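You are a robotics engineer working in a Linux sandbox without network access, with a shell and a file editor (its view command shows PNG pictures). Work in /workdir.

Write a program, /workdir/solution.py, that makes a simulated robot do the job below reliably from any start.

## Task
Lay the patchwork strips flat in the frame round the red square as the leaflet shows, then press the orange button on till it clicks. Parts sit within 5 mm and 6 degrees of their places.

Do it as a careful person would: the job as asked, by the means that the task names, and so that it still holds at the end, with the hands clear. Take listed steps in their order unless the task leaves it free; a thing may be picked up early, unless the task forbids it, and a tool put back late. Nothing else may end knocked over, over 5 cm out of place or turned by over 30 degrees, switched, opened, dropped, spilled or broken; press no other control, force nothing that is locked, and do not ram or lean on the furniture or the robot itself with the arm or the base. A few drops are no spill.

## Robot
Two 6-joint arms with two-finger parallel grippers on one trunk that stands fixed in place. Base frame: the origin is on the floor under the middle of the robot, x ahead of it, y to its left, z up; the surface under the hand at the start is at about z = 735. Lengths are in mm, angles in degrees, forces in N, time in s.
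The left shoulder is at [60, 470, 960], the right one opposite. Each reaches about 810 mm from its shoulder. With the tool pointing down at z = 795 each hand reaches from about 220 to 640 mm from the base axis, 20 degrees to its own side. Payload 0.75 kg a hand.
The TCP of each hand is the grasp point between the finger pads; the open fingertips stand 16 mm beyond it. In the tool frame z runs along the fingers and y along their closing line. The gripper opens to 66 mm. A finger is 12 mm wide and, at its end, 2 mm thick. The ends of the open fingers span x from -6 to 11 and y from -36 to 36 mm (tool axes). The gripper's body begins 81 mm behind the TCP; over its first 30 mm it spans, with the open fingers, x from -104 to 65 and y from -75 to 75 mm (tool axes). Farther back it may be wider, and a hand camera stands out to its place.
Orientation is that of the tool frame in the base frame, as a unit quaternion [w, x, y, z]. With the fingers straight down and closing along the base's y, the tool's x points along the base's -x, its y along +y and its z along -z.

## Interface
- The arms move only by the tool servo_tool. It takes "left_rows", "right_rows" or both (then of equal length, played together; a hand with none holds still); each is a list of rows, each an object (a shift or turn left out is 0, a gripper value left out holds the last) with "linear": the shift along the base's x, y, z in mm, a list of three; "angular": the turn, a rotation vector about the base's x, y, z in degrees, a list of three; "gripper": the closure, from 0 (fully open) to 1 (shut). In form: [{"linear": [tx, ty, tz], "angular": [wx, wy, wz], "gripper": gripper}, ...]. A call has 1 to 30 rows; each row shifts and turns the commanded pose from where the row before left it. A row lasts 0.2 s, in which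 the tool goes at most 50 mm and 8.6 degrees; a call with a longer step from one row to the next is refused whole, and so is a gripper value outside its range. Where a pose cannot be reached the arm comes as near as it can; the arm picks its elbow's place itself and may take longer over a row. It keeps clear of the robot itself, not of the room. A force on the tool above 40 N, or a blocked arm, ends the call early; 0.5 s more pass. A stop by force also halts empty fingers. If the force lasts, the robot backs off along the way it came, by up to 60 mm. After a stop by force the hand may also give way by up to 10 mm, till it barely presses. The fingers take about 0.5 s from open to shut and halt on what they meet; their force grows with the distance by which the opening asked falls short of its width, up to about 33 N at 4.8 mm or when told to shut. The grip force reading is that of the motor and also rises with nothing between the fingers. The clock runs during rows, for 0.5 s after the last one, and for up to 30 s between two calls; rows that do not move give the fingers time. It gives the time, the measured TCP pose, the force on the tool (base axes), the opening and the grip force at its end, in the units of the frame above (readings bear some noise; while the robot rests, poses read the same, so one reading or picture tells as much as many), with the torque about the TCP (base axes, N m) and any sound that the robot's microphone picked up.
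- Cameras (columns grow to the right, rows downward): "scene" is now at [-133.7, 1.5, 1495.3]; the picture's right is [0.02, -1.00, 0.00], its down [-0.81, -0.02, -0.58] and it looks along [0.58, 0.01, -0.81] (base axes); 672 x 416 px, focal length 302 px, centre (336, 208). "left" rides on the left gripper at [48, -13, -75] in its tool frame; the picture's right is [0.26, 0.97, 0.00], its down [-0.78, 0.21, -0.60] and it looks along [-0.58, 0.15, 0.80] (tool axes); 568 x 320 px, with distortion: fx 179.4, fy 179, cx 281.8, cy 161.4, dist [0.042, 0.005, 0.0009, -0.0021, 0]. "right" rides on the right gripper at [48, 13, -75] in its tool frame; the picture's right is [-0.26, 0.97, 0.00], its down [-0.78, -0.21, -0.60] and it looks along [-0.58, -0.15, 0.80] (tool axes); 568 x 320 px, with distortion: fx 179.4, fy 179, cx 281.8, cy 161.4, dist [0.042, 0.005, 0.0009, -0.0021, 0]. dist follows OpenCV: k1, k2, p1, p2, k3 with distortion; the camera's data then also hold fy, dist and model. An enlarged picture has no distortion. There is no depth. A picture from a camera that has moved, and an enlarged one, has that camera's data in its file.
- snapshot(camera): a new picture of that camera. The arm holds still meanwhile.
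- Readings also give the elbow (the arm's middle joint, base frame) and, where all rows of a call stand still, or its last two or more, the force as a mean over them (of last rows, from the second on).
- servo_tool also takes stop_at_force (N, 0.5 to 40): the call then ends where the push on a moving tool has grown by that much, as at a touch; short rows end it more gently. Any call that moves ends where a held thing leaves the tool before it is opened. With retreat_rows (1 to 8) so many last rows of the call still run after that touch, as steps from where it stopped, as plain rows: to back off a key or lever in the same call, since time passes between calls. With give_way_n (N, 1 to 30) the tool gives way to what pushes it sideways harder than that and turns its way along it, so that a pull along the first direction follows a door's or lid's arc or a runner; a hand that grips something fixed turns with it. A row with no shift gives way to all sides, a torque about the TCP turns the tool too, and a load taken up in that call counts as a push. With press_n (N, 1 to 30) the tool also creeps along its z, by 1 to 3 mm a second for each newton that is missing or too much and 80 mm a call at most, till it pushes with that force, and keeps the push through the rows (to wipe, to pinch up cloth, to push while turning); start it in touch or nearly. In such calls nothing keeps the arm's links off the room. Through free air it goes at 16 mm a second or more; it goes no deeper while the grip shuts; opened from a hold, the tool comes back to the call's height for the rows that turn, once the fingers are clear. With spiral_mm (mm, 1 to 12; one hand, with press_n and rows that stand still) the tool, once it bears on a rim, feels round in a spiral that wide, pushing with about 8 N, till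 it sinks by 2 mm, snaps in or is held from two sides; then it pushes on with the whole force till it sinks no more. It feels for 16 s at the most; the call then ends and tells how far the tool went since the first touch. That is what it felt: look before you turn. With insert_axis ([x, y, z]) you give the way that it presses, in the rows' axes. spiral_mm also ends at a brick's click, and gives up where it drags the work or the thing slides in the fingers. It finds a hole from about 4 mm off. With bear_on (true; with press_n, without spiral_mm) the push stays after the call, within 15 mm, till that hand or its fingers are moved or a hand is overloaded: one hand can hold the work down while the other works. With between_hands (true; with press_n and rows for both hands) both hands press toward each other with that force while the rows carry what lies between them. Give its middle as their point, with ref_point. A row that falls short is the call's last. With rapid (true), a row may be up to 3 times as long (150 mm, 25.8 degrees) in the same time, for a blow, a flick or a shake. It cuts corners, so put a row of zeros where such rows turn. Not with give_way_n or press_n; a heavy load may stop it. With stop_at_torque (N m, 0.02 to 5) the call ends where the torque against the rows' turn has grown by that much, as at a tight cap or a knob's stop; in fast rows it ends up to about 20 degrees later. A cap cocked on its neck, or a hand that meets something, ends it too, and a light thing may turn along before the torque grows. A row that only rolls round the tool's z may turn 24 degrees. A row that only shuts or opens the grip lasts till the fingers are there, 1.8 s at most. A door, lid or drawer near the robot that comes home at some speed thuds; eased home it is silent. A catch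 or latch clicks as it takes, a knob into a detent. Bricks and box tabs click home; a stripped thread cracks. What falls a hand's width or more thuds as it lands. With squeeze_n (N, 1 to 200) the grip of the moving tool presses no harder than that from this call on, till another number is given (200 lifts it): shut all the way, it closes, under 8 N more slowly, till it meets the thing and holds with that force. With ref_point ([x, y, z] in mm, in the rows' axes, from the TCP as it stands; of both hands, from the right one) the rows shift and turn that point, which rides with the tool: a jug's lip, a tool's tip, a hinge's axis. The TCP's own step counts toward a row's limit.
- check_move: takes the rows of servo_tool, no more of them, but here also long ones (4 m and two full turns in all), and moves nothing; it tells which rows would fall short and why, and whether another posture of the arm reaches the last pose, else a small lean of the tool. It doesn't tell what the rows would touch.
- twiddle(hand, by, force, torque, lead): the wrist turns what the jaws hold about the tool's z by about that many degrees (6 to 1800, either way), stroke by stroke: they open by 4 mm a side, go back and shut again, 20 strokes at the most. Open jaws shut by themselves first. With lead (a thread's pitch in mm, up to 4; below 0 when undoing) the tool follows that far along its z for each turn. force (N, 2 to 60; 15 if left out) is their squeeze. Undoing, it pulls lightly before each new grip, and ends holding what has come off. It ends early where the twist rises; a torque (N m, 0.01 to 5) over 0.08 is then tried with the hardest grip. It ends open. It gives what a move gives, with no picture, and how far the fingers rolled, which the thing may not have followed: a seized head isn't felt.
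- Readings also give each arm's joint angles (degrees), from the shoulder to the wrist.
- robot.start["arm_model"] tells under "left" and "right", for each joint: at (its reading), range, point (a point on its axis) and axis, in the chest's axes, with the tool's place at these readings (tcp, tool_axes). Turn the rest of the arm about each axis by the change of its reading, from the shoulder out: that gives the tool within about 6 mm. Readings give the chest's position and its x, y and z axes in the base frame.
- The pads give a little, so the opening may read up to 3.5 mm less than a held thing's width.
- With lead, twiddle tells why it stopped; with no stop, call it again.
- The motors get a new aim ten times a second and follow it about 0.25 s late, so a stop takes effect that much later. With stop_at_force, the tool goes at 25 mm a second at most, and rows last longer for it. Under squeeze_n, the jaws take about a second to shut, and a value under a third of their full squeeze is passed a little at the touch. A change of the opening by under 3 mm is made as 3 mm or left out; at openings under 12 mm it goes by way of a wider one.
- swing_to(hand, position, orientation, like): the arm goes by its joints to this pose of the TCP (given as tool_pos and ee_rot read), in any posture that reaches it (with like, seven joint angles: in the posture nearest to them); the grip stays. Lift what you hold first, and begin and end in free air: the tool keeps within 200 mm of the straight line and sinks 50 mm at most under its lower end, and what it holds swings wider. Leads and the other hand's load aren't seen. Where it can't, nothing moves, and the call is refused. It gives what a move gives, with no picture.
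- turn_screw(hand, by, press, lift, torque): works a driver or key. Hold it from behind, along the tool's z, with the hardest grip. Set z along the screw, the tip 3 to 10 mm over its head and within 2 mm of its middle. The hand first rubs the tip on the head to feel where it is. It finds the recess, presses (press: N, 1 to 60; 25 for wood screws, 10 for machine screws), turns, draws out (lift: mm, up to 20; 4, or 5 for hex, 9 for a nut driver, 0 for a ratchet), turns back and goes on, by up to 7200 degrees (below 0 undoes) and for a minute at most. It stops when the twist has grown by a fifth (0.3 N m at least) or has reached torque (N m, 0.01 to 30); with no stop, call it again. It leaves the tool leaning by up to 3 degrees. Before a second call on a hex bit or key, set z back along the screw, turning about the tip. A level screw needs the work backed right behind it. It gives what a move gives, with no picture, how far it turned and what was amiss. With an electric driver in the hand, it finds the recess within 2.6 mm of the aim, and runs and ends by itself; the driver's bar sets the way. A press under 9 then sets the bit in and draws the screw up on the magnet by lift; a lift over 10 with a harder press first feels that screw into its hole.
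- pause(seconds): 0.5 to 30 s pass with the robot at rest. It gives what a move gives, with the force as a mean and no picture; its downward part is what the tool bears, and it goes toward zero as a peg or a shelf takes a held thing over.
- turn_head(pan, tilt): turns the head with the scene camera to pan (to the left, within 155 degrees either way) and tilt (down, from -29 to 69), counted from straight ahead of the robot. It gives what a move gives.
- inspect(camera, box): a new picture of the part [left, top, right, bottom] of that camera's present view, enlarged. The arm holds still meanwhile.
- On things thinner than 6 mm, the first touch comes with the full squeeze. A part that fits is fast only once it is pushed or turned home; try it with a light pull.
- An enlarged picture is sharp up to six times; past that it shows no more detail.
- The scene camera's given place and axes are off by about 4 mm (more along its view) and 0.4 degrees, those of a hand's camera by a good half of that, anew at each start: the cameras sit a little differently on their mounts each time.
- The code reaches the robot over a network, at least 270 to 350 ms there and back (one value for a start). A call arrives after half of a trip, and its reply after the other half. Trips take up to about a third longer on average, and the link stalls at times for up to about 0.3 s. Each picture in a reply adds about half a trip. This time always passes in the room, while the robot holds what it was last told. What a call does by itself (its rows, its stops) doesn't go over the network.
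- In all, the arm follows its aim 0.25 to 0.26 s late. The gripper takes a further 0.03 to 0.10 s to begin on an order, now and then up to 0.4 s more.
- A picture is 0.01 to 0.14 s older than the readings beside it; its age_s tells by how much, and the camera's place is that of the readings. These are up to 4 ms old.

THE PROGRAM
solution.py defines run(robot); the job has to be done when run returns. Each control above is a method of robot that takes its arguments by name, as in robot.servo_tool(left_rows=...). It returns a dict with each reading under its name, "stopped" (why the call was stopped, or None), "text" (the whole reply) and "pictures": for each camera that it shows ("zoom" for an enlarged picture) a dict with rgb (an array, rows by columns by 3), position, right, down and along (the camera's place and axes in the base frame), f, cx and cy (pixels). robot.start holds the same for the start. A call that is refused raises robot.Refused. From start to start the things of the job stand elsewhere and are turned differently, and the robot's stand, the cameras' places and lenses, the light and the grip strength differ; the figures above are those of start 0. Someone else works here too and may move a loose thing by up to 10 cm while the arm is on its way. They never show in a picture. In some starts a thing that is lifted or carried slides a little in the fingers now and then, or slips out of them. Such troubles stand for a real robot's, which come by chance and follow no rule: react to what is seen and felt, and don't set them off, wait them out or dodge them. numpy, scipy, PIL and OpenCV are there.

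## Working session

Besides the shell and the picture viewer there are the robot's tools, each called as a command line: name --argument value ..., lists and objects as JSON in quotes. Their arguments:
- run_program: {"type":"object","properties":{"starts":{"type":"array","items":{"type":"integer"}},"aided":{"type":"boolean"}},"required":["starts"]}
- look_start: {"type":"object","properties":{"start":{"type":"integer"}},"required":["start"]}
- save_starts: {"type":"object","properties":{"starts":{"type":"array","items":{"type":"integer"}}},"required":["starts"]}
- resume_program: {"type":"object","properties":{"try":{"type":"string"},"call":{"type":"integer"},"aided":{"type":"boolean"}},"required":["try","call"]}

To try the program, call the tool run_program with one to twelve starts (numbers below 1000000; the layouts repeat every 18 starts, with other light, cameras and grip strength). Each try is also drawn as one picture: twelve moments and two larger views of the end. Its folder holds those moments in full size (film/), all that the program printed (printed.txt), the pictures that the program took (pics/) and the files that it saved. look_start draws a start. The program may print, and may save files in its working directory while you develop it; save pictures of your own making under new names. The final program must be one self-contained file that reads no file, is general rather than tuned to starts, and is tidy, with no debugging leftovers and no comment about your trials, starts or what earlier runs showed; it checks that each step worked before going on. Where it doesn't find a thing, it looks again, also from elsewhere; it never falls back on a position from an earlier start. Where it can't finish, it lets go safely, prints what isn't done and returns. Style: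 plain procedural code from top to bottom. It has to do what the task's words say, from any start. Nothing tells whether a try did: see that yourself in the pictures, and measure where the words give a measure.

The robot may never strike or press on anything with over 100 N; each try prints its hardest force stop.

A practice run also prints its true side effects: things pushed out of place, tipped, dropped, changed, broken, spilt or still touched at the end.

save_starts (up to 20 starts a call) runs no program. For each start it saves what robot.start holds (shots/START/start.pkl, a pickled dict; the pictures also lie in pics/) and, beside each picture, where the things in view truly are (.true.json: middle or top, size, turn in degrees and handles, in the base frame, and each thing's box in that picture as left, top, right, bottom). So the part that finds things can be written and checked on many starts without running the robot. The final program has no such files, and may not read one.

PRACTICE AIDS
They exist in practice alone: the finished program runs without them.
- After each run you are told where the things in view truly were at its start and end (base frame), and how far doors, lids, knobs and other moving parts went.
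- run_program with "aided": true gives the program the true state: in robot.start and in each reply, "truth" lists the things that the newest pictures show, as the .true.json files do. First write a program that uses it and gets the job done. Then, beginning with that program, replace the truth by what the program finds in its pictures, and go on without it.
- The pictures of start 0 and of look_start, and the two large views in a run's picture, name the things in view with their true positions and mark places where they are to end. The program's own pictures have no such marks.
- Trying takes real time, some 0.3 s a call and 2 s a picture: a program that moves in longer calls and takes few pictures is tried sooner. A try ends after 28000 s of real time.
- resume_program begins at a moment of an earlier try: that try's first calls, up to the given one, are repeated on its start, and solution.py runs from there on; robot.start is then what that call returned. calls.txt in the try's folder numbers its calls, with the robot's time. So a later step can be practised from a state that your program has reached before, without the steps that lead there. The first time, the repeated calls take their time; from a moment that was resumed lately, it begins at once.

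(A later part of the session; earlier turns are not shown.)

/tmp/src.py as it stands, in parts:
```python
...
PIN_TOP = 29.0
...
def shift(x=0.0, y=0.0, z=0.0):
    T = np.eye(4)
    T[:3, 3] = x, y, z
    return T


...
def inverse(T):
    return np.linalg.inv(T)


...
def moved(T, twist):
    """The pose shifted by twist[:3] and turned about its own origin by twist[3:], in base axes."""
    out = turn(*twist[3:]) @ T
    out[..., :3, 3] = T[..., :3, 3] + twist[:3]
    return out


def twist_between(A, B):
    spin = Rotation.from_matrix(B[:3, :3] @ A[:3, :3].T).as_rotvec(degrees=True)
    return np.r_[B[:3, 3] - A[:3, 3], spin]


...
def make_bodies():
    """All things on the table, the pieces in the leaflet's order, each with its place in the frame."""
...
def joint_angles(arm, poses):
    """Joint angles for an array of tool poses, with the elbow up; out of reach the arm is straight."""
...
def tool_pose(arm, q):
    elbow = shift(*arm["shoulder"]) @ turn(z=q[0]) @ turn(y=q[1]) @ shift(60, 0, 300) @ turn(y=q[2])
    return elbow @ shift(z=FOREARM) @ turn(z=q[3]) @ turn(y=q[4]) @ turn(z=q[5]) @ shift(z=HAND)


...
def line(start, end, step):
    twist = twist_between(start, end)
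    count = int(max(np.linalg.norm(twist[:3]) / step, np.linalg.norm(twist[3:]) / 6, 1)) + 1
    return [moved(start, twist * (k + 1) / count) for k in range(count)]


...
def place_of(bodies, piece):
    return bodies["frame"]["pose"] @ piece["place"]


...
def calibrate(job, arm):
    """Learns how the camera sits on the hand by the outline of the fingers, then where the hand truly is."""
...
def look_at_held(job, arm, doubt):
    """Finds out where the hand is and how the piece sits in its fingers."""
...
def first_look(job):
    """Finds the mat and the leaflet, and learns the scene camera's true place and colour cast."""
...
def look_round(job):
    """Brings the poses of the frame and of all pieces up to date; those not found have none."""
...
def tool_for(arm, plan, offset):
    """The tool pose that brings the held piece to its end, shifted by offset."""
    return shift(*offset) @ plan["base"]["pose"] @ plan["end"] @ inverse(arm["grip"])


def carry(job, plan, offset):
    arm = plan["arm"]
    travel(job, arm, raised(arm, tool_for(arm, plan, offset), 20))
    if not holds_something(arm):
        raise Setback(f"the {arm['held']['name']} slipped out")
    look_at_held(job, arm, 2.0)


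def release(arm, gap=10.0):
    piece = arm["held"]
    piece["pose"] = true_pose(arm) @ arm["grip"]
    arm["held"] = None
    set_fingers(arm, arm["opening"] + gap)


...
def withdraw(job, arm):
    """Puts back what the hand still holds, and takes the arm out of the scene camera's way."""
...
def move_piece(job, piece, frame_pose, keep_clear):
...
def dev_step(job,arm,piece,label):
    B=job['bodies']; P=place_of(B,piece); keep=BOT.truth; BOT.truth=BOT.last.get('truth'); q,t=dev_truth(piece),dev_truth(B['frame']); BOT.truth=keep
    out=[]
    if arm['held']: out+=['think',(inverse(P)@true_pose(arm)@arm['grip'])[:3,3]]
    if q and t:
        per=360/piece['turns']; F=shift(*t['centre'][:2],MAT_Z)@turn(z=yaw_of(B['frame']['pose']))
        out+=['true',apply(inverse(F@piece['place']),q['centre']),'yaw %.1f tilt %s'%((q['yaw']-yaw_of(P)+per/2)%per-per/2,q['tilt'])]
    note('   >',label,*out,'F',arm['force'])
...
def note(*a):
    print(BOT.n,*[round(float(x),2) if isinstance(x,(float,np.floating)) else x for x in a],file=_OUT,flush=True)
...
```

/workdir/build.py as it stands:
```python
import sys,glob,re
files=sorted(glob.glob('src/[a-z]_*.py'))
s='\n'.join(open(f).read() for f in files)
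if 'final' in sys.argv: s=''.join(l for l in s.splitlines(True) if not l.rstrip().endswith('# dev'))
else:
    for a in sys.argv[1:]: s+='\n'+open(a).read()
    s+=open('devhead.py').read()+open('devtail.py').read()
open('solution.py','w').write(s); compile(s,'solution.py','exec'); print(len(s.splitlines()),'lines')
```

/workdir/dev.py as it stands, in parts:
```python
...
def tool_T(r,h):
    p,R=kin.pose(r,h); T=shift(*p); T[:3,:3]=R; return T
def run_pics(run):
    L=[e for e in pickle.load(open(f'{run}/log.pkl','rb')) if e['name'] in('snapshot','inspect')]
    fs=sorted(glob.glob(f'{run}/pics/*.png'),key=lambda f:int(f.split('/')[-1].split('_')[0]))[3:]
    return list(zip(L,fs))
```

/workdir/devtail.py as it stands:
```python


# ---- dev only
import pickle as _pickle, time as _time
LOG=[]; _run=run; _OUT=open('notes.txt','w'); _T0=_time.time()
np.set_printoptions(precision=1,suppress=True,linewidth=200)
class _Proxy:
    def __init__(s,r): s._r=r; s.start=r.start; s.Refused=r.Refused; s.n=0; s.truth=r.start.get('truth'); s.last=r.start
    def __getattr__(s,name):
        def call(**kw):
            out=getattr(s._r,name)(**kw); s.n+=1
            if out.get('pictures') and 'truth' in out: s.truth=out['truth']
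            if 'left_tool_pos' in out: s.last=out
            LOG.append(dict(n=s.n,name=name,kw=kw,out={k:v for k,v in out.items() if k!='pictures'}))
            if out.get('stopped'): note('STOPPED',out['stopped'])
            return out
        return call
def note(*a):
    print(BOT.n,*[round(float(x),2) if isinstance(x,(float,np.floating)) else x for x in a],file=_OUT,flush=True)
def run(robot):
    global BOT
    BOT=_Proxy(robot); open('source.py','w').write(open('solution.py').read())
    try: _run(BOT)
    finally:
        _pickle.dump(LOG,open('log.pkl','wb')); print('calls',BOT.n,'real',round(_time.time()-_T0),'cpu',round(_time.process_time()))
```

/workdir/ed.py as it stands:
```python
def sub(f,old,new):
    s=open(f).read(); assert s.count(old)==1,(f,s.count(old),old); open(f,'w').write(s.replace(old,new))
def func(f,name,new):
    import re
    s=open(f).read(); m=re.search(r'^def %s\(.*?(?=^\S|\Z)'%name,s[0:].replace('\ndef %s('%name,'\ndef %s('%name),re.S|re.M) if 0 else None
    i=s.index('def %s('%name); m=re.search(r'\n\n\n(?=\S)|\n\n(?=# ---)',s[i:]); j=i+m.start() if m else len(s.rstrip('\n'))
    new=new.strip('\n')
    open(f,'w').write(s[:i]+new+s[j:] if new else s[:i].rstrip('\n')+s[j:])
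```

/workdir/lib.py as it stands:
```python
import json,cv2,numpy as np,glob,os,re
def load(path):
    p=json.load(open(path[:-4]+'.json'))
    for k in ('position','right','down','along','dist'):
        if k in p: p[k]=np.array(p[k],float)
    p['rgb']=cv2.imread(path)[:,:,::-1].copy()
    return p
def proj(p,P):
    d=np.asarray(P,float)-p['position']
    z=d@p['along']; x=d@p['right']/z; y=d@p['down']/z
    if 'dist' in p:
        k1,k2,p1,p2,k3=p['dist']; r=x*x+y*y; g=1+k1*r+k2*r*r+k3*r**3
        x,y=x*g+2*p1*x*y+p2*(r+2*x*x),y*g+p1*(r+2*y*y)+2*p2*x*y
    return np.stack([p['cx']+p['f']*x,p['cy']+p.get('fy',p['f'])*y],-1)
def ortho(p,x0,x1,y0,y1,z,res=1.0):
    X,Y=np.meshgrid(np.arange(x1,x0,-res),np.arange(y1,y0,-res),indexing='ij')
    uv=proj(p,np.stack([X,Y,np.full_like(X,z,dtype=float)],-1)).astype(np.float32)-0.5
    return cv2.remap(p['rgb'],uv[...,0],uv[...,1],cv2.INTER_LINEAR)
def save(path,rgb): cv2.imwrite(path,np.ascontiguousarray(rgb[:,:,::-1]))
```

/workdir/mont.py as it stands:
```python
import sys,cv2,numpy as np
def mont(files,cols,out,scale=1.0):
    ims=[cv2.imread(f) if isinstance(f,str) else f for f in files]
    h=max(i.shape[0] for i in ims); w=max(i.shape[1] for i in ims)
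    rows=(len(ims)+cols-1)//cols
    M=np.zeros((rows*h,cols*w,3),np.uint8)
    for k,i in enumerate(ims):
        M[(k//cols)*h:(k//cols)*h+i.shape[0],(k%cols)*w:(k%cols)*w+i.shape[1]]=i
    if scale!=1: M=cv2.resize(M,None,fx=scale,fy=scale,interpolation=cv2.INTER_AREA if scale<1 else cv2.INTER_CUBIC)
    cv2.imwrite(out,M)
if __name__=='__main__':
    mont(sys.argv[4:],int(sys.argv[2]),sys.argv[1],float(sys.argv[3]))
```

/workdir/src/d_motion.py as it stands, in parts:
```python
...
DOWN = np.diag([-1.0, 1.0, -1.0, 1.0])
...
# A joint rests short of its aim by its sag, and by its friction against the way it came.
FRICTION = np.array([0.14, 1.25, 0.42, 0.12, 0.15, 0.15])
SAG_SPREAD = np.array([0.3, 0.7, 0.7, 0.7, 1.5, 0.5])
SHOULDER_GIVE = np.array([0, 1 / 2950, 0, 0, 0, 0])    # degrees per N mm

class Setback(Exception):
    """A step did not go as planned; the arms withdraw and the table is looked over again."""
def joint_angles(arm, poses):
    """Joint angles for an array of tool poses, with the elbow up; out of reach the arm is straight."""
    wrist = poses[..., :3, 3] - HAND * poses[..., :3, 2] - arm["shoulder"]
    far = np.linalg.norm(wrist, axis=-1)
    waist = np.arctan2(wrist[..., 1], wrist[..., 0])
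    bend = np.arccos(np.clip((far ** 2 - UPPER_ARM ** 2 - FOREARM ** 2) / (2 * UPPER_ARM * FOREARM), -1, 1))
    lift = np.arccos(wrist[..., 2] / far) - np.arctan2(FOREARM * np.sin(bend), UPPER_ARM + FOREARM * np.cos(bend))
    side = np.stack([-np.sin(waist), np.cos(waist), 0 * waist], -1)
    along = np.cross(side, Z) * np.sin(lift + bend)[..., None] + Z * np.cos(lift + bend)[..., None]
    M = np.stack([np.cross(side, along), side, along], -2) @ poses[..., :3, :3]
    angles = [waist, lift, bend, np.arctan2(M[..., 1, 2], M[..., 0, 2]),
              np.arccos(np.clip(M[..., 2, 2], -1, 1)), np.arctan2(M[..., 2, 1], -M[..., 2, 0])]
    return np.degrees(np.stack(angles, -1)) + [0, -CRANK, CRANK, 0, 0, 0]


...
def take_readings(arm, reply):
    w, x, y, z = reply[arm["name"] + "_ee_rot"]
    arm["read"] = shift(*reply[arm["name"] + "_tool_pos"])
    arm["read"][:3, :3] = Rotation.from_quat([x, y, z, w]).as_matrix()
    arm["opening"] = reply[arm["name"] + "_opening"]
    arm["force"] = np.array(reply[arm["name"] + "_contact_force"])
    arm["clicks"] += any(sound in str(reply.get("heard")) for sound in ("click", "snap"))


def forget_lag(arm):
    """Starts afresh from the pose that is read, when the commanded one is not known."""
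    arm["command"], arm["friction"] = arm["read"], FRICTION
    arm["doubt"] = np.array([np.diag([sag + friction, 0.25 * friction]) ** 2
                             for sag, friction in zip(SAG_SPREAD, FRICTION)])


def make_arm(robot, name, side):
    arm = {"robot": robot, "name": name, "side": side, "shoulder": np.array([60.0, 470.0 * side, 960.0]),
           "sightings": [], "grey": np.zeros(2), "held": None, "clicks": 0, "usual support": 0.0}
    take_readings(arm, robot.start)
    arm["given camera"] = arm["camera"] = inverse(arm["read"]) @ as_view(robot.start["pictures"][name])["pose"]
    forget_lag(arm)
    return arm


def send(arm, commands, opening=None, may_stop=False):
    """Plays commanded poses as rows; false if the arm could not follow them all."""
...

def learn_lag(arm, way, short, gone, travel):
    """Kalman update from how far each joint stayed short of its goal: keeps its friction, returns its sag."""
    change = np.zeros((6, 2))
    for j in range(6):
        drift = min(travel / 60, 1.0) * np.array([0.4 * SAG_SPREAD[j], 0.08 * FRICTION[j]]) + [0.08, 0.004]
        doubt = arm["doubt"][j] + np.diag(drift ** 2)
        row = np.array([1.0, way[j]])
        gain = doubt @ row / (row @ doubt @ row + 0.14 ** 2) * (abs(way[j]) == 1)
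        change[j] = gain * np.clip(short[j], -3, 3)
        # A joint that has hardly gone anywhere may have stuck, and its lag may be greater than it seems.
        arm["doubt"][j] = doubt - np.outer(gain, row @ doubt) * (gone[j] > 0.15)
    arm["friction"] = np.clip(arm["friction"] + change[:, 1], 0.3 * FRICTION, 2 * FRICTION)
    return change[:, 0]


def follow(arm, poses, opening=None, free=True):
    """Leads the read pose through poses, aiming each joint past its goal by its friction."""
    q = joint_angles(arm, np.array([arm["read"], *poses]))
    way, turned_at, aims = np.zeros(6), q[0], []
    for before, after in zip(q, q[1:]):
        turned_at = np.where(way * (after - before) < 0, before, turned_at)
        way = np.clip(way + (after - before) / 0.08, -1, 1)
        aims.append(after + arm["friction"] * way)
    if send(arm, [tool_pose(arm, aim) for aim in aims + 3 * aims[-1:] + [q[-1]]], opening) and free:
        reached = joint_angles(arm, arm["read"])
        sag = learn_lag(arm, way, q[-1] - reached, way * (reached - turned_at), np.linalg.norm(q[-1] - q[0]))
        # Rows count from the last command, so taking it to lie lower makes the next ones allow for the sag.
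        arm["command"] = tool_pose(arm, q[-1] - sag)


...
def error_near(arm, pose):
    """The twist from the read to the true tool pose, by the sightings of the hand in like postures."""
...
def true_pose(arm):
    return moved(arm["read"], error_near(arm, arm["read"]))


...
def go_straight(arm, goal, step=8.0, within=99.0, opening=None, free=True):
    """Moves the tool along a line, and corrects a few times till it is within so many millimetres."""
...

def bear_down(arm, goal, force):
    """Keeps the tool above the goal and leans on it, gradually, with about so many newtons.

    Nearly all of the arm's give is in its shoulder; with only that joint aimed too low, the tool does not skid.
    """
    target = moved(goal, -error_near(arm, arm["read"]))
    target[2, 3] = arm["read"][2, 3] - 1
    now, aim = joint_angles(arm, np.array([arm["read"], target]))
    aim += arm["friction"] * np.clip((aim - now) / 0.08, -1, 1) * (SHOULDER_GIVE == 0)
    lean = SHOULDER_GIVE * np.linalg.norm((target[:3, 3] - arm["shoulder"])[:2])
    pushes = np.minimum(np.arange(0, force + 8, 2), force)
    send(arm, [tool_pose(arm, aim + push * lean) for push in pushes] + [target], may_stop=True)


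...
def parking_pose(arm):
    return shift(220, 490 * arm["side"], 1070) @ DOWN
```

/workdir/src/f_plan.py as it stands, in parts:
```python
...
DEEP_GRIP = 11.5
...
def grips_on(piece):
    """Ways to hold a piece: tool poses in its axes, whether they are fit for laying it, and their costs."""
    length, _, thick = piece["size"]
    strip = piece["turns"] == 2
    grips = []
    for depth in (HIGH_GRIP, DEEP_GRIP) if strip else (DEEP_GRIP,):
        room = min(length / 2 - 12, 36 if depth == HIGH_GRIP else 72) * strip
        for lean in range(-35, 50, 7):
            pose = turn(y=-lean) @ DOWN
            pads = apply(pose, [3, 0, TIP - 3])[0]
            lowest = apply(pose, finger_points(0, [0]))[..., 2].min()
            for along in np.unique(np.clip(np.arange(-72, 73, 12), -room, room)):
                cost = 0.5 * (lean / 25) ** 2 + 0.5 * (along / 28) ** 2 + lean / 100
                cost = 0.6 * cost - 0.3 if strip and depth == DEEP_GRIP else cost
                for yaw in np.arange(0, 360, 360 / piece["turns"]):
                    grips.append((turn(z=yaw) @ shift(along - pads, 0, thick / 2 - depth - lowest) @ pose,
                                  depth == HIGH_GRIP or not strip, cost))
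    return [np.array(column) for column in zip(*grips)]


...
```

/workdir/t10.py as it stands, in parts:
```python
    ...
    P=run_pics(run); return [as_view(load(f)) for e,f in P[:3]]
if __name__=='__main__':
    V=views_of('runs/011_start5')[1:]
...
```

```bash
cd /workdir && cat > t18.py <<'E'
from dev import *
np.set_printoptions(precision=2,suppress=True)
def data(run,name):
    L=pickle.load(open(run+'/log.pkl','rb')); arm={'shoulder':np.array([60,470*(1 if name=='left' else -1),960.])}
    st=pickle.load(open(f"shots/{int(run.split('start')[-1])%18}/start.pkl",'rb')); C=R=tool_T(st,name); D=[]; seg=0
    for e in L:
        rows=e['kw'].get(name+'_rows')
        if not rows: continue
        Cs=[]
        for r in rows: C=moved(C,np.r_[r.get('linear',[0,0,0]),r.get('angular',[0,0,0])]); Cs.append(C)
        R2=tool_T(e['out'],name)
        if e['out']['stopped'] or 'out of reach' in e['out']['text']: seg+=1; C=R2
        elif len(rows)>4 and np.abs(rows[-2].get('linear',[0])).max()<1e-6 and np.abs(rows[-1].get('linear',[0])).max()>1e-6:
            q0,q1,qa,qf=joint_angles(arm,np.array([R,R2,Cs[-2],Cs[-1]])); T=tool_pose(arm,q1)
            J=np.array([twist_between(T,tool_pose(arm,q1+.01*k))/.01 for k in np.eye(6)]).T
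            w=np.linalg.solve(J,twist_between(Cs[-1],Cs[-2]))
            D.append(dict(n=e['n'],t=e['out']['clock'],seg=seg,d=twist_between(Cs[-2],R2),J=J,dq=q1-q0,way=np.sign(w),w=w,q=q1,rows=len(rows),z=R2[2,3],R=R2,A=Cs[-2],F=np.array(e['out'][name+'_contact_force'])))
        R=R2
    return D
if __name__=='__main__':
 for run in sys.argv[1:]:
  for name in ('left','right'):
    D=[x for x in data(run,name) if (x['dq']*x['way'])[[0,1,2,4]].min()>0.08 and x['z']>785]
    if len(D)<25: continue
    S=sorted({x['seg'] for x in D}); A=[];b=[]
    for x in D:
        q=np.radians(x['q']); J=x['J']; s=np.zeros((6,6*len(S))); k=S.index(x['seg']); s[:,6*k:6*k+6]=np.eye(6)
        A.append(np.c_[-J*x['way'],J[:,1]*J[2,1]/-10,J[:,2]*np.sin(q[1]+q[2]),J[:,4]*J[2,4]/-3,s]*np.array([1,1,1,8,8,8])[:,None]); b.append(x['d']*[1,1,1,8,8,8])
    A=np.array(A);b=np.array(b);w=np.ones(len(b))
    for _ in range(10):
        p=np.linalg.lstsq((A*w[:,None,None]).reshape(-1,A.shape[2]),(b*w[:,None]).ravel(),rcond=None)[0]; r=b-A@p; w=1/np.sqrt(1+(np.linalg.norm(r,axis=1)/4)**4)
    r/=[1,1,1,8,8,8]
    print(run,name,len(D),'fric',p[:6],'sag',p[6:9],'res',1.48*np.median(abs(r),0))
    t=np.array([x['t'] for x in D]); o=[]
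    for lo,hi in((0,2.5),(2.5,5),(5,9),(9,20),(20,60)):
        i,j=np.nonzero((t[:,None]-t>lo)&(t[:,None]-t<=hi)&(w[:,None]*w>.4)); o.append((len(i),round(float(np.corrcoef(r[i,:3].ravel(),r[j,:3].ravel())[0,1]),2)))
    print('    corr',o)
E
python3 t18.py runs/014_start0 runs/014_start5 runs/018_start5 runs/013_start0 runs/013_start5 2>&1 | grep -v Warn
```

```text
  avg = a.mean(axis, **keepdims_kw)
  ret = um.true_divide(
  c = cov(x, y, rowvar, dtype=dtype)
  c *= np.true_divide(1, fact)
  c *= np.true_divide(1, fact)
runs/014_start0 right 85 fric [0.19 1.26 0.39 0.2  0.22 0.32] sag [ 0.38  0.63 -3.72] res [2.22 1.85 1.95 0.24 0.41 0.18]
    corr [(0, nan), (9, 0.03), (2, -0.58), (15, -0.15), (51, -0.01)]
runs/014_start5 right 47 fric [0.18 1.25 0.28 0.1  0.34 0.16] sag [1.24 1.53 2.73] res [0.82 1.4  1.83 0.52 0.32 0.21]
    corr [(4, -0.27), (3, 0.78), (9, 0.29), (3, 0.19), (41, -0.26)]
```

```bash
cd /workdir && python3 - <<'E'
from t18 import *
for run in ('runs/014_start0','runs/018_start5'):
  for name in('left','right'):
    D=data(run,name); print(run,name,len(D),max(x['seg'] for x in D),[sum((x['dq']*x['way'])[j]>.08 for x in D) for j in range(6)],sum(x['z']>785 for x in D),sum(x['z']>772 for x in D))
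for x in D[10:20]: print(x['n'],x['dq'],x['w'])
E
```

```text
runs/014_start0 left 155 0 [np.int64(78), np.int64(131), np.int64(121), np.int64(129), np.int64(126), np.int64(120)] 81 126
runs/014_start0 right 439 1 [np.int64(312), np.int64(349), np.int64(321), np.int64(298), np.int64(347), np.int64(364)] 292 356
runs/018_start5 left 57 0 [np.int64(32), np.int64(37), np.int64(49), np.int64(40), np.int64(40), np.int64(41)] 53 56
runs/018_start5 right 67 0 [np.int64(24), np.int64(47), np.int64(57), np.int64(38), np.int64(54), np.int64(47)] 57 61
43 [ 0.07 -0.03  0.15 -0.42  0.05  0.24] [ 0.12 -0.65  0.55 -0.13 -0.16  0.12]
44 [ 0.28  0.04  0.51  0.17 -0.16  0.02] [ 0.13 -0.41  0.55  0.11 -0.19 -0.09]
45 [-0.06 -0.05 -0.73  0.25  0.04 -0.08] [-0.13 -0.75 -0.52  0.11  0.1  -0.11]
47 [-0.05 -4.41 -0.87 -0.29  6.    0.35] [-0.   -0.79 -0.43 -0.11  0.18  0.12]
48 [  -6.54   23.53  -45.32  -10.67   15.51 -170.77] [-0.13  1.05 -0.54  0.1   0.23 -0.11]
51 [ 0.44 -2.28  5.69 -0.98 -5.79  2.32] [ 0.13 -0.65  0.46 -0.1  -0.2   0.09]
52 [ 0.03 -1.17  1.37 -0.06 -2.03 -0.47] [ 0.12 -1.19  0.81 -0.09 -0.33 -0.07]
53 [-0.03 -0.58  0.87  0.14 -0.48 -0.04] [ 0.07 -1.28  0.88 -0.01 -0.32  0.09]
56 [ 0.01 -0.01  0.23  0.07 -0.31 -0.09] [-0.14  1.17  1.01  0.1  -0.37 -0.09]
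57 [ 0.01 -0.05  0.54 -0.38 -0.49  0.81] [ 0.01  1.25  0.98 -0.11 -0.35  0.1 ]
```

```bash
cd /workdir && python3 - <<'E'
from ed import *
f='src/d_motion.py'
sub(f,'''FRICTION = np.array([0.14, 1.25, 0.42, 0.12, 0.15, 0.15])
SAG_SPREAD = np.array([0.3, 0.7, 0.7, 0.7, 1.5, 0.5])
''','''FRICTION = np.array([0.15, 1.25, 0.38, 0.13, 0.18, 0.16])
SAG_SPREAD = np.array([0.12, 0.3, 0.3, 0.3, 0.6, 0.2])
WANDER = np.diag([1, 1, 1, 0.1, 0.1, 0.1])             # mm and degrees by which the aim itself strays
''')
func(f,'forget_lag','''
def forget_sag(arm):
    """Starts afresh from the pose that is read, when the commanded one is not known."""
    arm["command"] = arm["read"]
    arm["doubt"][:6, :6] += (10 * WANDER) ** 2
''')
sub(f,'''"clicks": 0, "usual support": 0.0}''','''"clicks": 0, "usual support": 0.0,
           "friction": FRICTION, "doubt": np.diag(np.r_[np.zeros(6), 0.15 * FRICTION] ** 2)}''')
s=open(f).read().replace('forget_lag','forget_sag'); open(f,'w').write(s)
func(f,'learn_lag','''
def learn_lag(arm, goal, way, stuck, travel):
    """Kalman update of the tool's sag and the joints' friction, from how far a move has missed its joint angles."""
    pose = tool_pose(arm, goal)
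    jacobian = 100 * np.array([twist_between(pose, tool_pose(arm, goal + nudge)) for nudge in np.eye(6) / 100]).T
    # A joint that has hardly gone anywhere may lag by more than it seems to.
    drift = np.c_[jacobian * (SAG_SPREAD * min(travel / 60, 1) + 0.1 * stuck), (0.6 + min(travel / 40, 1.5)) * WANDER]
    noise = np.c_[jacobian * (abs(way) < 1), WANDER]
    effect, doubt = np.c_[np.eye(6), -jacobian * way], arm["doubt"]
    doubt[:6, :6] += drift @ drift.T
    gain = doubt @ effect.T @ inverse(effect @ doubt @ effect.T + noise @ noise.T)
    doubt -= gain @ effect @ doubt
    sag, friction = np.split(gain @ twist_between(pose, arm["read"]), 2)
    arm["friction"] = np.clip(arm["friction"] + friction, 0.6 * FRICTION, 1.5 * FRICTION)
    # Rows count from the last command, so taking it to lie lower makes the next ones allow for the sag.
    arm["command"] = moved(pose, sag)
''')
sub(f,'''        reached = joint_angles(arm, arm["read"])
        sag = learn_lag(arm, way, q[-1] - reached, way * (reached - turned_at), np.linalg.norm(q[-1] - q[0]))
        # Rows count from the last command, so taking it to lie lower makes the next ones allow for the sag.
        arm["command"] = tool_pose(arm, q[-1] - sag)
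''','''        gone = way * (joint_angles(arm, arm["read"]) - turned_at)
        learn_lag(arm, q[-1], way, gone < 0.1, np.linalg.norm(q[-1] - q[0]))
''')
E
cat > exp/e12.py <<'E'
def run(robot):
    rnd=np.random.default_rng(1); np.set_printoptions(precision=2)
    for arm in [make_arm(robot,"left",1),make_arm(robot,"right",-1)]:
        for x,y in ((450,60),(400,300)):
            P=shift(x,y*arm["side"],815)@DOWN
            go_straight(arm,P,step=25); M=[]
            for k in range(30):
                G=shift(*rnd.normal(size=3)*2.5)@P
                go_straight(arm,G,step=3); M.append(twist_between(G,arm["read"]))
            M=np.array(M); n=np.linalg.norm(M[:,:3],axis=1)
            print(arm["name"],x,"first",n[:2],"rms",np.sqrt((M[2:]**2).mean(0)),"max %.1f"%n[2:].max(),"fric",arm["friction"])
        go_straight(arm,parking_pose(arm),step=40)
E
python3 build.py exp/e12.py
```

```text
1762 lines
```

run_program --starts '[5,9]' --aided true

```text
start 5: the program ran to its end; ended at 286 s after 126 calls; force stops 0; side effects: none; picture: runs/019_start5/film.png
truly, at the start (base frame, mm): patchwork frame middle [461.0, -52.0, 755.0], turned -89.0 degrees; red centre square middle [295.0, -114.0, 749.0], turned -77.0 degrees; yellow patchwork strip middle [286.0, -11.0, 749.0], turned -130.0 degrees; pink patchwork strip middle [358.0, -212.0, 749.0], turned 156.0 degrees; teal patchwork strip middle [506.0, 347.0, 749.0], turned 177.0 degrees; blue patchwork strip middle [557.0, 139.0, 749.0], turned -87.0 degrees; cream patchwork strip middle [327.0, -375.0, 749.0], turned 125.0 degrees; yellow patchwork strip middle [304.0, 355.0, 749.0], turned -155.0 degrees; green patchwork strip middle [351.0, -512.0, 746.0], turned 171.0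 degrees; purple patchwork strip middle [466.0, -262.0, 749.0], turned -87.0 degrees; pink patchwork strip middle [300.0, 156.0, 749.0], turned -89.0 degrees; white patchwork strip middle [280.0, -221.0, 749.0], turned -70.0 degrees; blue patchwork strip middle [559.0, 283.0, 749.0], turned -89.0 degrees; teal patchwork strip middle [494.0, 178.0, 749.0], turned -89.0 degrees; yellow patchwork strip middle [420.0, -372.0, 749.0], turned 85.0 degrees; cream patchwork strip middle [417.0, 369.0, 749.0], turned 98.0 degrees
truly, at the end (base frame, mm): patchwork frame middle [461.0, -52.0, 755.0], turned -89.0 degrees; red centre square middle [295.0, -114.0, 749.0], turned -77.0 degrees; yellow patchwork strip middle [286.0, -11.0, 749.0], turned -130.0 degrees; pink patchwork strip middle [358.0, -212.0, 749.0], turned 156.0 degrees; teal patchwork strip middle [506.0, 347.0, 749.0], turned 177.0 degrees; blue patchwork strip middle [557.0, 139.0, 749.0], turned -87.0 degrees; cream patchwork strip middle [327.0, -375.0, 749.0], turned 125.0 degrees; yellow patchwork strip middle [304.0, 355.0, 749.0], turned -155.0 degrees; green patchwork strip middle [351.0, -512.0, 746.0], turned 171.0 degrees; purple patchwork strip middle [466.0, -262.0, 749.0], turned -87.0 degrees; pink patchwork strip middle [300.0, 156.0, 749.0], turned -89.0 degrees; white patchwork strip middle [280.0, -221.0, 749.0], turned -70.0 degrees; blue patchwork strip middle [559.0, 283.0, 749.0], turned -89.0 degrees; teal patchwork strip middle [494.0, 178.0, 749.0], turned -89.0 degrees; yellow patchwork strip middle [420.0, -372.0, 749.0], turned 85.0 degrees; cream patchwork strip middle [417.0, 369.0, 749.0], turned 98.0 degrees
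left 450 first [4.79 3.88] rms [0.73 1.12 1.59 0.2  0.2  0.12] max 4.3 fric [0.15 1.35 0.45 0.12 0.11 0.15]
left 400 first [7.39 2.1 ] rms [1.65 0.87 1.39 0.17 0.29 0.17] max 4.2 fric [0.15 1.12 0.34 0.12 0.15 0.14]
right 450 first [3.1  1.66] rms [1.   0.84 2.27 0.15 0.16 0.16] max 5.0 fric [0.17 1.36 0.35 0.11 0.15 0.13]
right 400 first [5.33 1.45] rms [1.44 0.91 1.9  0.21 0.33 0.19] max 4.6 fric [0.18 1.22 0.41 0.1  0.17 0.12]
calls 126 real 123 cpu 2

start 9: the program ran to its end; ended at 285 s after 126 calls; force stops 0; side effects: none; picture: runs/019_start9/film.png
truly, at the start (base frame, mm): patchwork frame middle [560.0, -10.0, 755.0], turned -90.0 degrees; red centre square middle [368.0, -11.0, 749.0], turned 5.0 degrees; yellow patchwork strip middle [353.0, 66.0, 749.0], turned -127.0 degrees; pink patchwork strip middle [527.0, -185.0, 749.0], turned 109.0 degrees; teal patchwork strip middle [655.0, 446.0, 743.0], turned 176.0 degrees; blue patchwork strip middle [658.0, 180.0, 749.0], turned -88.0 degrees; cream patchwork strip middle [423.0, -420.0, 749.0], turned 80.0 degrees; yellow patchwork strip middle [376.0, 337.0, 749.0], turned 91.0 degrees; green patchwork strip middle [592.0, -459.0, 748.0], turned 21.0 degrees; purple patchwork strip middle [624.0, -388.0, 749.0], turned -166.0 degrees; pink patchwork strip middle [353.0, 164.0, 749.0], turned 87.0 degrees; white patchwork strip middle [397.0, -278.0, 749.0], turned -60.0 degrees; blue patchwork strip middle [712.0, 349.0, 748.0], turned -179.0 degrees; teal patchwork strip middle [687.0, 263.0, 749.0], turned -170.0 degrees; yellow patchwork strip middle [484.0, -334.0, 749.0], turned -89.0 degrees; cream patchwork strip middle [537.0, 304.0, 749.0], turned -89.0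 degrees
truly, at the end (base frame, mm): patchwork frame middle [560.0, -10.0, 755.0], turned -90.0 degrees; red centre square middle [368.0, -11.0, 749.0], turned 5.0 degrees; yellow patchwork strip middle [353.0, 66.0, 749.0], turned -127.0 degrees; pink patchwork strip middle [527.0, -185.0, 749.0], turned 109.0 degrees; teal patchwork strip middle [655.0, 446.0, 743.0], turned 176.0 degrees; blue patchwork strip middle [658.0, 180.0, 749.0], turned -88.0 degrees; cream patchwork strip middle [423.0, -420.0, 749.0], turned 80.0 degrees; yellow patchwork strip middle [376.0, 337.0, 749.0], turned 91.0 degrees; green patchwork strip middle [592.0, -459.0, 748.0], turned 21.0 degrees; purple patchwork strip middle [624.0, -388.0, 749.0], turned -166.0 degrees; pink patchwork strip middle [353.0, 164.0, 749.0], turned 87.0 degrees; white patchwork strip middle [397.0, -278.0, 749.0], turned -60.0 degrees; blue patchwork strip middle [712.0, 349.0, 748.0], turned -179.0 degrees; teal patchwork strip middle [687.0, 263.0, 749.0], turned -170.0 degrees; yellow patchwork strip middle [484.0, -334.0, 749.0], turned -89.0 degrees; cream patchwork strip middle [537.0, 304.0, 749.0], turned -89.0 degrees
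left 450 first [1.83 3.17] rms [0.66 0.56 1.46 0.16 0.19 0.16] max 3.1 fric [0.13 1.47 0.38 0.12 0.15 0.18]
left 400 first [3.49 2.8 ] rms [1.04 0.79 2.04 0.24 0.34 0.19] max 4.5 fric [0.15 1.24 0.33 0.11 0.23 0.16]
right 450 first [0.57 3.35] rms [0.88 0.8  2.1  0.2  0.19 0.13] max 5.7 fric [0.13 1.25 0.29 0.12 0.2  0.17]
right 400 first [4.51 3.03] rms [1.72 0.91 2.01 0.23 0.4  0.21] max 5.4 fric [0.13 1.11 0.35 0.11 0.21 0.16]
calls 126 real 123 cpu 2
```

```bash
cd /workdir && cat > t19.py <<'E'
from t18 import *
import matplotlib; matplotlib.use('Agg'); import matplotlib.pyplot as plt
E
python3 -c "import matplotlib" 2>&1; python3 - <<'E'
import sys; sys.path.insert(0,'/workdir')
from t18 import *
RR=[];QQ=[];WW=[]
for run in ('runs/019_start5','runs/019_start9'):
  for name in('left','right'):
    D=data(run,name)
    for part in (D[2:31],D[33:62]):
        lag=np.array([np.linalg.solve(x['J'],x['d']) for x in part]); w=np.array([x['way'] for x in part]); d=np.array([x['d'] for x in part]); dq=np.array([x['dq'] for x in part])
        full=np.array([abs(x['w'])>.5*FRICTION for x in part]); ww=np.array([np.clip(x['w']/FRICTION/.8,-1,1) for x in part])
        A=np.array([np.c_[-x['J']*u,np.eye(6)]*np.array([1,1,1,8,8,8])[:,None] for x,u in zip(part,ww)]); b=d*[1,1,1,8,8,8]
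        p=np.linalg.lstsq(A.reshape(-1,12),b.ravel(),rcond=None)[0]; r=(b-A@p)/[1,1,1,8,8,8]
        rq=np.array([np.linalg.solve(x['J'],e) for x,e in zip(part,r)])
        print(run[-6:],name,'fric',p[:6],'res',r.std(0),'joint',rq.std(0)); RR.append(r); QQ.append(rq); WW.append(np.c_[ww,dq])
RR=np.array(RR);QQ=np.array(QQ);WW=np.array(WW)
for k in (1,2,3,5): print(k,(RR[:,k:]*RR[:,:-k]).mean((0,1))/RR.var((0,1)),(QQ[:,k:]*QQ[:,:-k]).mean((0,1))/QQ.var((0,1)))
print(np.corrcoef(QQ.reshape(-1,6).T))
for j in (0,1,2):
    w=WW[:,1:,j].ravel(); pw=WW[:,:-1,j].ravel(); r=QQ[:,1:,j].ravel()
    print(j,'same way',(r*w)[w*pw>.9].mean().round(3),'reversed',(r*w)[w*pw<-.9].mean().round(3),'std full',r[abs(w)>.9].std().round(3),'partial',r[abs(w)<.9].std().round(3))
E
```

```text
Traceback (most recent call last):
  File "<string>", line 1, in <module>
    import matplotlib
ModuleNotFoundError: No module named 'matplotlib'
start5 left fric [0.13 1.32 0.36 0.09 0.05 0.14] res [0.63 0.89 1.39 0.15 0.15 0.11] joint [0.07 0.26 0.38 0.07 0.28 0.13]
start5 left fric [0.15 0.98 0.39 0.09 0.12 0.13] res [0.95 0.66 0.77 0.09 0.11 0.14] joint [0.08 0.15 0.19 0.1  0.15 0.18]
start5 right fric [0.17 1.35 0.31 0.08 0.11 0.1 ] res [0.83 0.65 1.64 0.13 0.12 0.12] joint [0.07 0.19 0.37 0.08 0.27 0.15]
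start5 right fric [0.19 1.06 0.45 0.06 0.14 0.12] res [0.59 0.59 0.59 0.1  0.09 0.14] joint [0.08 0.14 0.16 0.13 0.12 0.2 ]
start9 left fric [0.14 1.46 0.28 0.12 0.04 0.2 ] res [0.56 0.51 1.1  0.13 0.14 0.13] joint [0.04 0.19 0.29 0.1  0.24 0.14]
start9 left fric [0.14 1.05 0.34 0.08 0.18 0.09] res [0.63 0.4  0.56 0.12 0.08 0.12] joint [0.07 0.12 0.16 0.13 0.16 0.16]
start9 right fric [0.11 1.24 0.29 0.1  0.18 0.14] res [0.7  0.55 1.62 0.14 0.14 0.14] joint [0.06 0.18 0.22 0.08 0.23 0.15]
start9 right fric [0.13 0.88 0.35 0.12 0.15 0.12] res [0.68 0.47 0.72 0.09 0.12 0.15] joint [0.06 0.15 0.14 0.1  0.13 0.16]
1 [ 0.05  0.08  0.09 -0.09 -0.11  0.2 ] [ 0.05  0.1   0.13 -0.05 -0.06  0.13]
2 [ 0.01  0.11 -0.   -0.02 -0.04  0.05] [-0.13 -0.06 -0.12 -0.13 -0.12  0.03]
3 [-0.03 -0.11 -0.11 -0.   -0.17 -0.03] [-0.1  -0.08 -0.09  0.1  -0.14  0.07]
5 [ 0.09 -0.11 -0.1  -0.09  0.01 -0.  ] [-0.02 -0.05  0.01  0.05  0.03 -0.  ]
[[ 1.    0.05  0.02 -0.35  0.    0.48]
 [ 0.05  1.   -0.71  0.05  0.27 -0.04]
 [ 0.02 -0.71  1.   -0.02 -0.69  0.03]
 [-0.35  0.05 -0.02  1.   -0.01 -0.44]
 [ 0.    0.27 -0.69 -0.01  1.    0.05]
 [ 0.48 -0.04  0.03 -0.44  0.05  1.  ]]
0 same way 0.01 reversed -0.0 std full 0.069 partial 0.04
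1 same way -0.095 reversed -0.062 std full 0.178 partial 0.141
2 same way -0.073 reversed -0.044 std full 0.26 partial 0.246
```

```bash
cd /workdir && rm t19.py; python3 - <<'E'
import sys; sys.path.insert(0,'/workdir')
from t18 import *
im=np.full((520,1500,3),255,np.uint8)
for run in ('runs/019_start5','runs/019_start9'):
  for name in('left','right'):
    D=data(run,name)
    for c,part in zip([(0,0,255),(255,0,0)],(D[2:31],D[33:62])):
        ww=np.array([np.clip(x['w']/FRICTION/.8,-1,1) for x in part]); d=np.array([x['d'] for x in part])
        A=np.array([np.c_[-x['J']*u,np.eye(6)]*np.array([1,1,1,8,8,8])[:,None] for x,u in zip(part,ww)]); b=d*[1,1,1,8,8,8]
        p=np.linalg.lstsq(A.reshape(-1,12),b.ravel(),rcond=None)[0]
        for x in part:
            lag=-np.linalg.solve(x['J'],x['d']-p[6:]); asked=lag+x['dq']
            for k,j in enumerate((0,1,2)):
                s=(250,100,100)[k]
                cv2.circle(im,(int(250+500*k+asked[j]*s),int(260-x['dq'][j]*s)),2,c,-1)
for k in range(3):
    cv2.line(im,(500*k,260),(500*k+490,260),(0,0,0)); cv2.line(im,(500*k+250,0),(500*k+250,520),(0,0,0)); cv2.line(im,(500*k,510),(500*k+490,20),(200,200,200))
cv2.imwrite('/tmp/o.png',im)
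E
```

```text
(no output)
```

View /tmp/o.png

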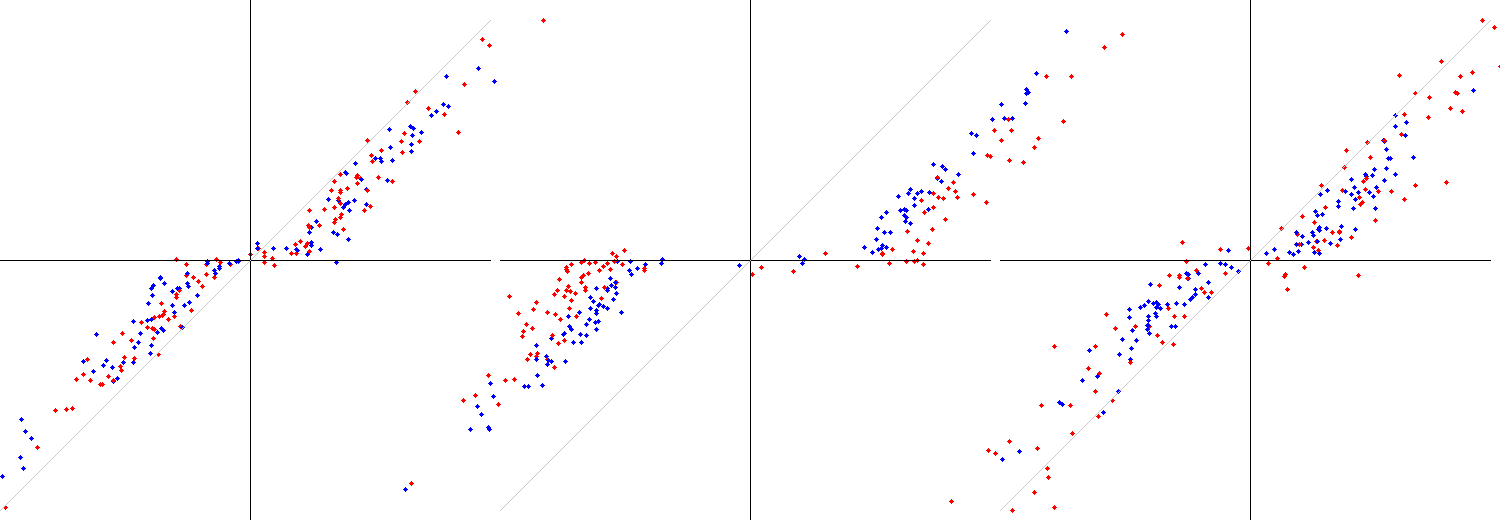

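```bash
cd /workdir && python3 - <<'E'
from ed import *
f='src/d_motion.py'
sub(f,'''WANDER = np.diag([1, 1, 1, 0.1, 0.1, 0.1])             # mm and degrees by which the aim itself strays
SHOULDER_GIVE = np.array([0, 1 / 2950, 0, 0, 0, 0])    # degrees per N mm
''','''WANDER = np.diag([0.8, 0.8, 1.2, 0.13, 0.13, 0.13])    # mm and degrees by which the aim itself strays
SHOULDER = np.eye(6)[1]
SHOULDER_STIFFNESS = 2950.0                            # N mm per degree
''')
sub(f,'''def learn_lag(''','''def joint_loads(arm, pose):
    """Factors on the joints' friction: that of the shoulder grows with the reach."""
    return 1 + SHOULDER * (np.linalg.norm((pose[:3, 3] - arm["shoulder"])[:2]) - 500) / 650


def learn_lag(''')
sub(f,'(0.6 + min(travel / 40, 1.5)) * WANDER','(0.25 + min(travel / 25, 2)) * WANDER')
sub(f,'+ 0.1 * stuck','+ 0.06 * stuck')
sub(f,'-jacobian * way], arm','-jacobian * way * joint_loads(arm, pose)], arm')
sub(f,'''    for before, after in zip(q, q[1:]):''','''    for before, after, pose in zip(q, q[1:], poses):''')
sub(f,'''after + arm["friction"] * way)''','''after + arm["friction"] * way * joint_loads(arm, pose))''')
func(f,'bear_down','''
def line_up(arm, goal):
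    """Hovers just above the goal, at a point from which the shoulder alone will bring the tool down to it."""
    target = moved(goal, -error_near(arm, arm["read"]))
    above = tool_pose(arm, joint_angles(arm, target) - 0.65 * SHOULDER)
    slope = (target - above)[:3, 3]
    for within in np.linspace(0.5, 1.4, 12):
        follow(arm, line(arm["read"], above, 3))
        miss = (arm["read"] - target)[:3, 3]
        note("      line", miss - slope * miss[2] / slope[2], miss[2])  # dev
        if np.linalg.norm(miss - slope * miss[2] / slope[2]) < within:
            return


def bear_down(arm, force):
    """Lowers the tool and leans on it, gradually, with up to so many newtons, then eases off.

    Most of the arm's give is in its shoulder; with only that joint aimed too low, the tool does not skid.
    """
    q = joint_angles(arm, arm["read"])
    give = SHOULDER * np.linalg.norm((arm["read"][:3, 3] - arm["shoulder"])[:2]) / SHOULDER_STIFFNESS
    send(arm, [tool_pose(arm, q + min(push, force) * give) for push in np.arange(4, force + 5, 1.5)], may_stop=True)
    send(arm, [arm["read"]], may_stop=True)
''')
f='src/f_plan.py'
sub(f,'''                cost = 0.6 * cost - 0.3 if strip and depth == DEEP_GRIP else cost
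''','''                cost = 4 * cost if not strip else 0.6 * cost - 0.3 if depth == DEEP_GRIP else cost
''')
E
cat > exp/e10.py <<'E'
def peck(job,arm,piece,plan,spot,clear,force):
    line_up(arm, tool_for(arm, plan, spot + (clear - 2) * Z)); dev_step(job,arm,piece,"over %s"%spot[:2])
    bear_down(arm, force); dev_step(job,arm,piece,"   bear")
    return twist_between(tool_for(arm, plan, 0 * Z), true_pose(arm))[:3]
def fit_on_pin(job,piece,plan):
    arm=plan["arm"]
    clear = PIN_TOP - piece["place"][2, 3] + piece["size"][2] / 2
    carry(job, plan, 0 * Z)
    go_straight(arm, tool_for(arm, plan, (clear + 6) * Z), within=2.5)
    look_at_held(job, arm, 0.7)
    if piece["ring"]==0:
        r=1.6
        for x,y in ((r,0),(-r,0),(0,r),(0,-r),(0,0),(0,0)):
            off=peck(job,arm,piece,plan,np.array([x,y,0.]),clear,13)
            go_straight(arm, tool_for(arm, plan, [*off[:2],clear + 5]),step=3)
            look_at_held(job, arm, 0.7)
        for k in range(8):
            off=peck(job,arm,piece,plan,k**.5*np.array([np.cos(k*2.4),np.sin(k*2.4),0.]),clear,13)
            if off[2]<clear-5: break
        for h in (7,0):
            go_straight(arm, tool_for(arm, plan, [*off[:2],h]), step=2, free=False); dev_step(job,arm,piece,"h%d"%h)
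    else:
        k=piece["tries"]; piece["tries"]+=1; a=k*2.4+BOT.start["left_tool_pos"][0]
        peck(job,arm,piece,plan,max(2.5-k,0)*np.array([np.cos(a),np.sin(a),0.]),clear,13)
        for f in (10,14,18,23,28):
            if arm["clicks"]: break
            bear_down(arm,f); dev_step(job,arm,piece,"press %d clicks %d"%(f,arm["clicks"]))
        if not arm["clicks"]: raise Setback("no click")
    release(arm); dev_step(job,arm,piece,"free"); piece["pose"] = place_of(job["bodies"], piece)
def run(robot):
    arms=[make_arm(robot,"left",1),make_arm(robot,"right",-1)]
    job={"robot":robot,"bodies":make_bodies(),"arms":arms}; B=job["bodies"]
    for arm in arms: follow(arm,line(arm["read"],parking_pose(arm),40))
    first_look(job); look_round(job)
    for arm in arms: calibrate(job,arm); withdraw(job,arm)
    for n in ("red square","orange button"):
        for k in range(6):
            if B[n]["laid"] or B[n]["pose"] is None: break
            try: move_piece(job,B[n],B["frame"]["pose"],[])
            except Setback as e: print(e)
            for arm in arms: withdraw(job,arm)
            look_round(job)
E
python3 build.py exp/e10.py
```

```text
1808 lines
```

run_program --starts '[5,23]' --aided true

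```text
start 5: the program ran to its end; ended at 353 s after 180 calls; force stops 0; side effects: none; picture: runs/020_start5/film.png
truly, at the start (base frame, mm): patchwork frame middle [461.0, -52.0, 755.0], turned -89.0 degrees; red centre square middle [295.0, -114.0, 749.0], turned -77.0 degrees; yellow patchwork strip middle [286.0, -11.0, 749.0], turned -130.0 degrees; pink patchwork strip middle [358.0, -212.0, 749.0], turned 156.0 degrees; teal patchwork strip middle [506.0, 347.0, 749.0], turned 177.0 degrees; blue patchwork strip middle [557.0, 139.0, 749.0], turned -87.0 degrees; cream patchwork strip middle [327.0, -375.0, 749.0], turned 125.0 degrees; yellow patchwork strip middle [304.0, 355.0, 749.0], turned -155.0 degrees; green patchwork strip middle [351.0, -512.0, 746.0], turned 171.0 degrees; purple patchwork strip middle [466.0, -262.0, 749.0], turned -87.0 degrees; pink patchwork strip middle [300.0, 156.0, 749.0], turned -89.0 degrees; white patchwork strip middle [280.0, -221.0, 749.0], turned -70.0 degrees; blue patchwork strip middle [559.0, 283.0, 749.0], turned -89.0 degrees; teal patchwork strip middle [494.0, 178.0, 749.0], turned -89.0 degrees; yellow patchwork strip middle [420.0, -372.0, 749.0], turned 85.0 degrees; cream patchwork strip middle [417.0, 369.0, 749.0], turned 98.0 degrees
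truly, at the end (base frame, mm): patchwork frame middle [461.0, -53.0, 755.0], turned -89.0 degrees; red centre square middle [460.0, -53.0, 756.0], turned 92.0 degrees; yellow patchwork strip middle [286.0, -12.0, 749.0], turned -130.0 degrees; pink patchwork strip middle [358.0, -212.0, 749.0], turned 156.0 degrees; teal patchwork strip middle [506.0, 347.0, 749.0], turned 177.0 degrees; blue patchwork strip middle [557.0, 139.0, 749.0], turned -87.0 degrees; cream patchwork strip middle [327.0, -375.0, 749.0], turned 125.0 degrees; yellow patchwork strip middle [304.0, 355.0, 749.0], turned -155.0 degrees; green patchwork strip middle [351.0, -512.0, 746.0], turned 171.0 degrees; purple patchwork strip middle [466.0, -262.0, 749.0], turned -87.0 degrees; pink patchwork strip middle [300.0, 156.0, 749.0], turned -89.0 degrees; white patchwork strip middle [280.0, -221.0, 749.0], turned -70.0 degrees; blue patchwork strip middle [559.0, 283.0, 749.0], turned -89.0 degrees; teal patchwork strip middle [494.0, 178.0, 749.0], turned -89.0 degrees; yellow patchwork strip middle [420.0, -372.0, 749.0], turned 85.0 degrees; cream patchwork strip middle [417.0, 369.0, 749.0], turned 98.0 degrees
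calls 180 real 344 cpu 34

start 23: the program ran to its end; ended at 318 s after 167 calls; force stops 0; side effects: none; picture: runs/020_start23/film.png
truly, at the start (base frame, mm): patchwork frame middle [461.0, -52.0, 755.0], turned -89.0 degrees; red centre square middle [295.0, -114.0, 749.0], turned -77.0 degrees; yellow patchwork strip middle [286.0, -11.0, 749.0], turned -130.0 degrees; pink patchwork strip middle [358.0, -212.0, 749.0], turned 156.0 degrees; teal patchwork strip middle [506.0, 347.0, 749.0], turned 177.0 degrees; blue patchwork strip middle [557.0, 139.0, 749.0], turned -87.0 degrees; cream patchwork strip middle [327.0, -375.0, 749.0], turned 125.0 degrees; yellow patchwork strip middle [304.0, 355.0, 749.0], turned -155.0 degrees; green patchwork strip middle [351.0, -512.0, 746.0], turned 171.0 degrees; purple patchwork strip middle [466.0, -262.0, 749.0], turned -87.0 degrees; pink patchwork strip middle [300.0, 156.0, 749.0], turned -89.0 degrees; white patchwork strip middle [280.0, -221.0, 749.0], turned -70.0 degrees; blue patchwork strip middle [559.0, 283.0, 749.0], turned -89.0 degrees; teal patchwork strip middle [494.0, 178.0, 749.0], turned -89.0 degrees; yellow patchwork strip middle [420.0, -372.0, 749.0], turned 85.0 degrees; cream patchwork strip middle [417.0, 369.0, 749.0], turned 98.0 degrees
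truly, at the end (base frame, mm): patchwork frame middle [460.0, -53.0, 755.0], turned -89.0 degrees; red centre square middle [460.0, -53.0, 756.0], turned 90.0 degrees; yellow patchwork strip middle [286.0, -11.0, 749.0], turned -130.0 degrees; pink patchwork strip middle [358.0, -212.0, 749.0], turned 156.0 degrees; teal patchwork strip middle [506.0, 347.0, 749.0], turned 177.0 degrees; blue patchwork strip middle [557.0, 139.0, 749.0], turned -87.0 degrees; cream patchwork strip middle [327.0, -375.0, 749.0], turned 125.0 degrees; yellow patchwork strip middle [304.0, 355.0, 749.0], turned -155.0 degrees; green patchwork strip middle [351.0, -512.0, 746.0], turned 171.0 degrees; purple patchwork strip middle [466.0, -262.0, 749.0], turned -87.0 degrees; pink patchwork strip middle [300.0, 156.0, 749.0], turned -89.0 degrees; white patchwork strip middle [280.0, -221.0, 749.0], turned -70.0 degrees; blue patchwork strip middle [559.0, 283.0, 749.0], turned -89.0 degrees; teal patchwork strip middle [494.0, 178.0, 749.0], turned -89.0 degrees; yellow patchwork strip middle [420.0, -372.0, 749.0], turned 85.0 degrees; cream patchwork strip middle [417.0, 369.0, 749.0], turned 98.0 degrees
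the red square is not where it should be
calls 167 real 326 cpu 36
```

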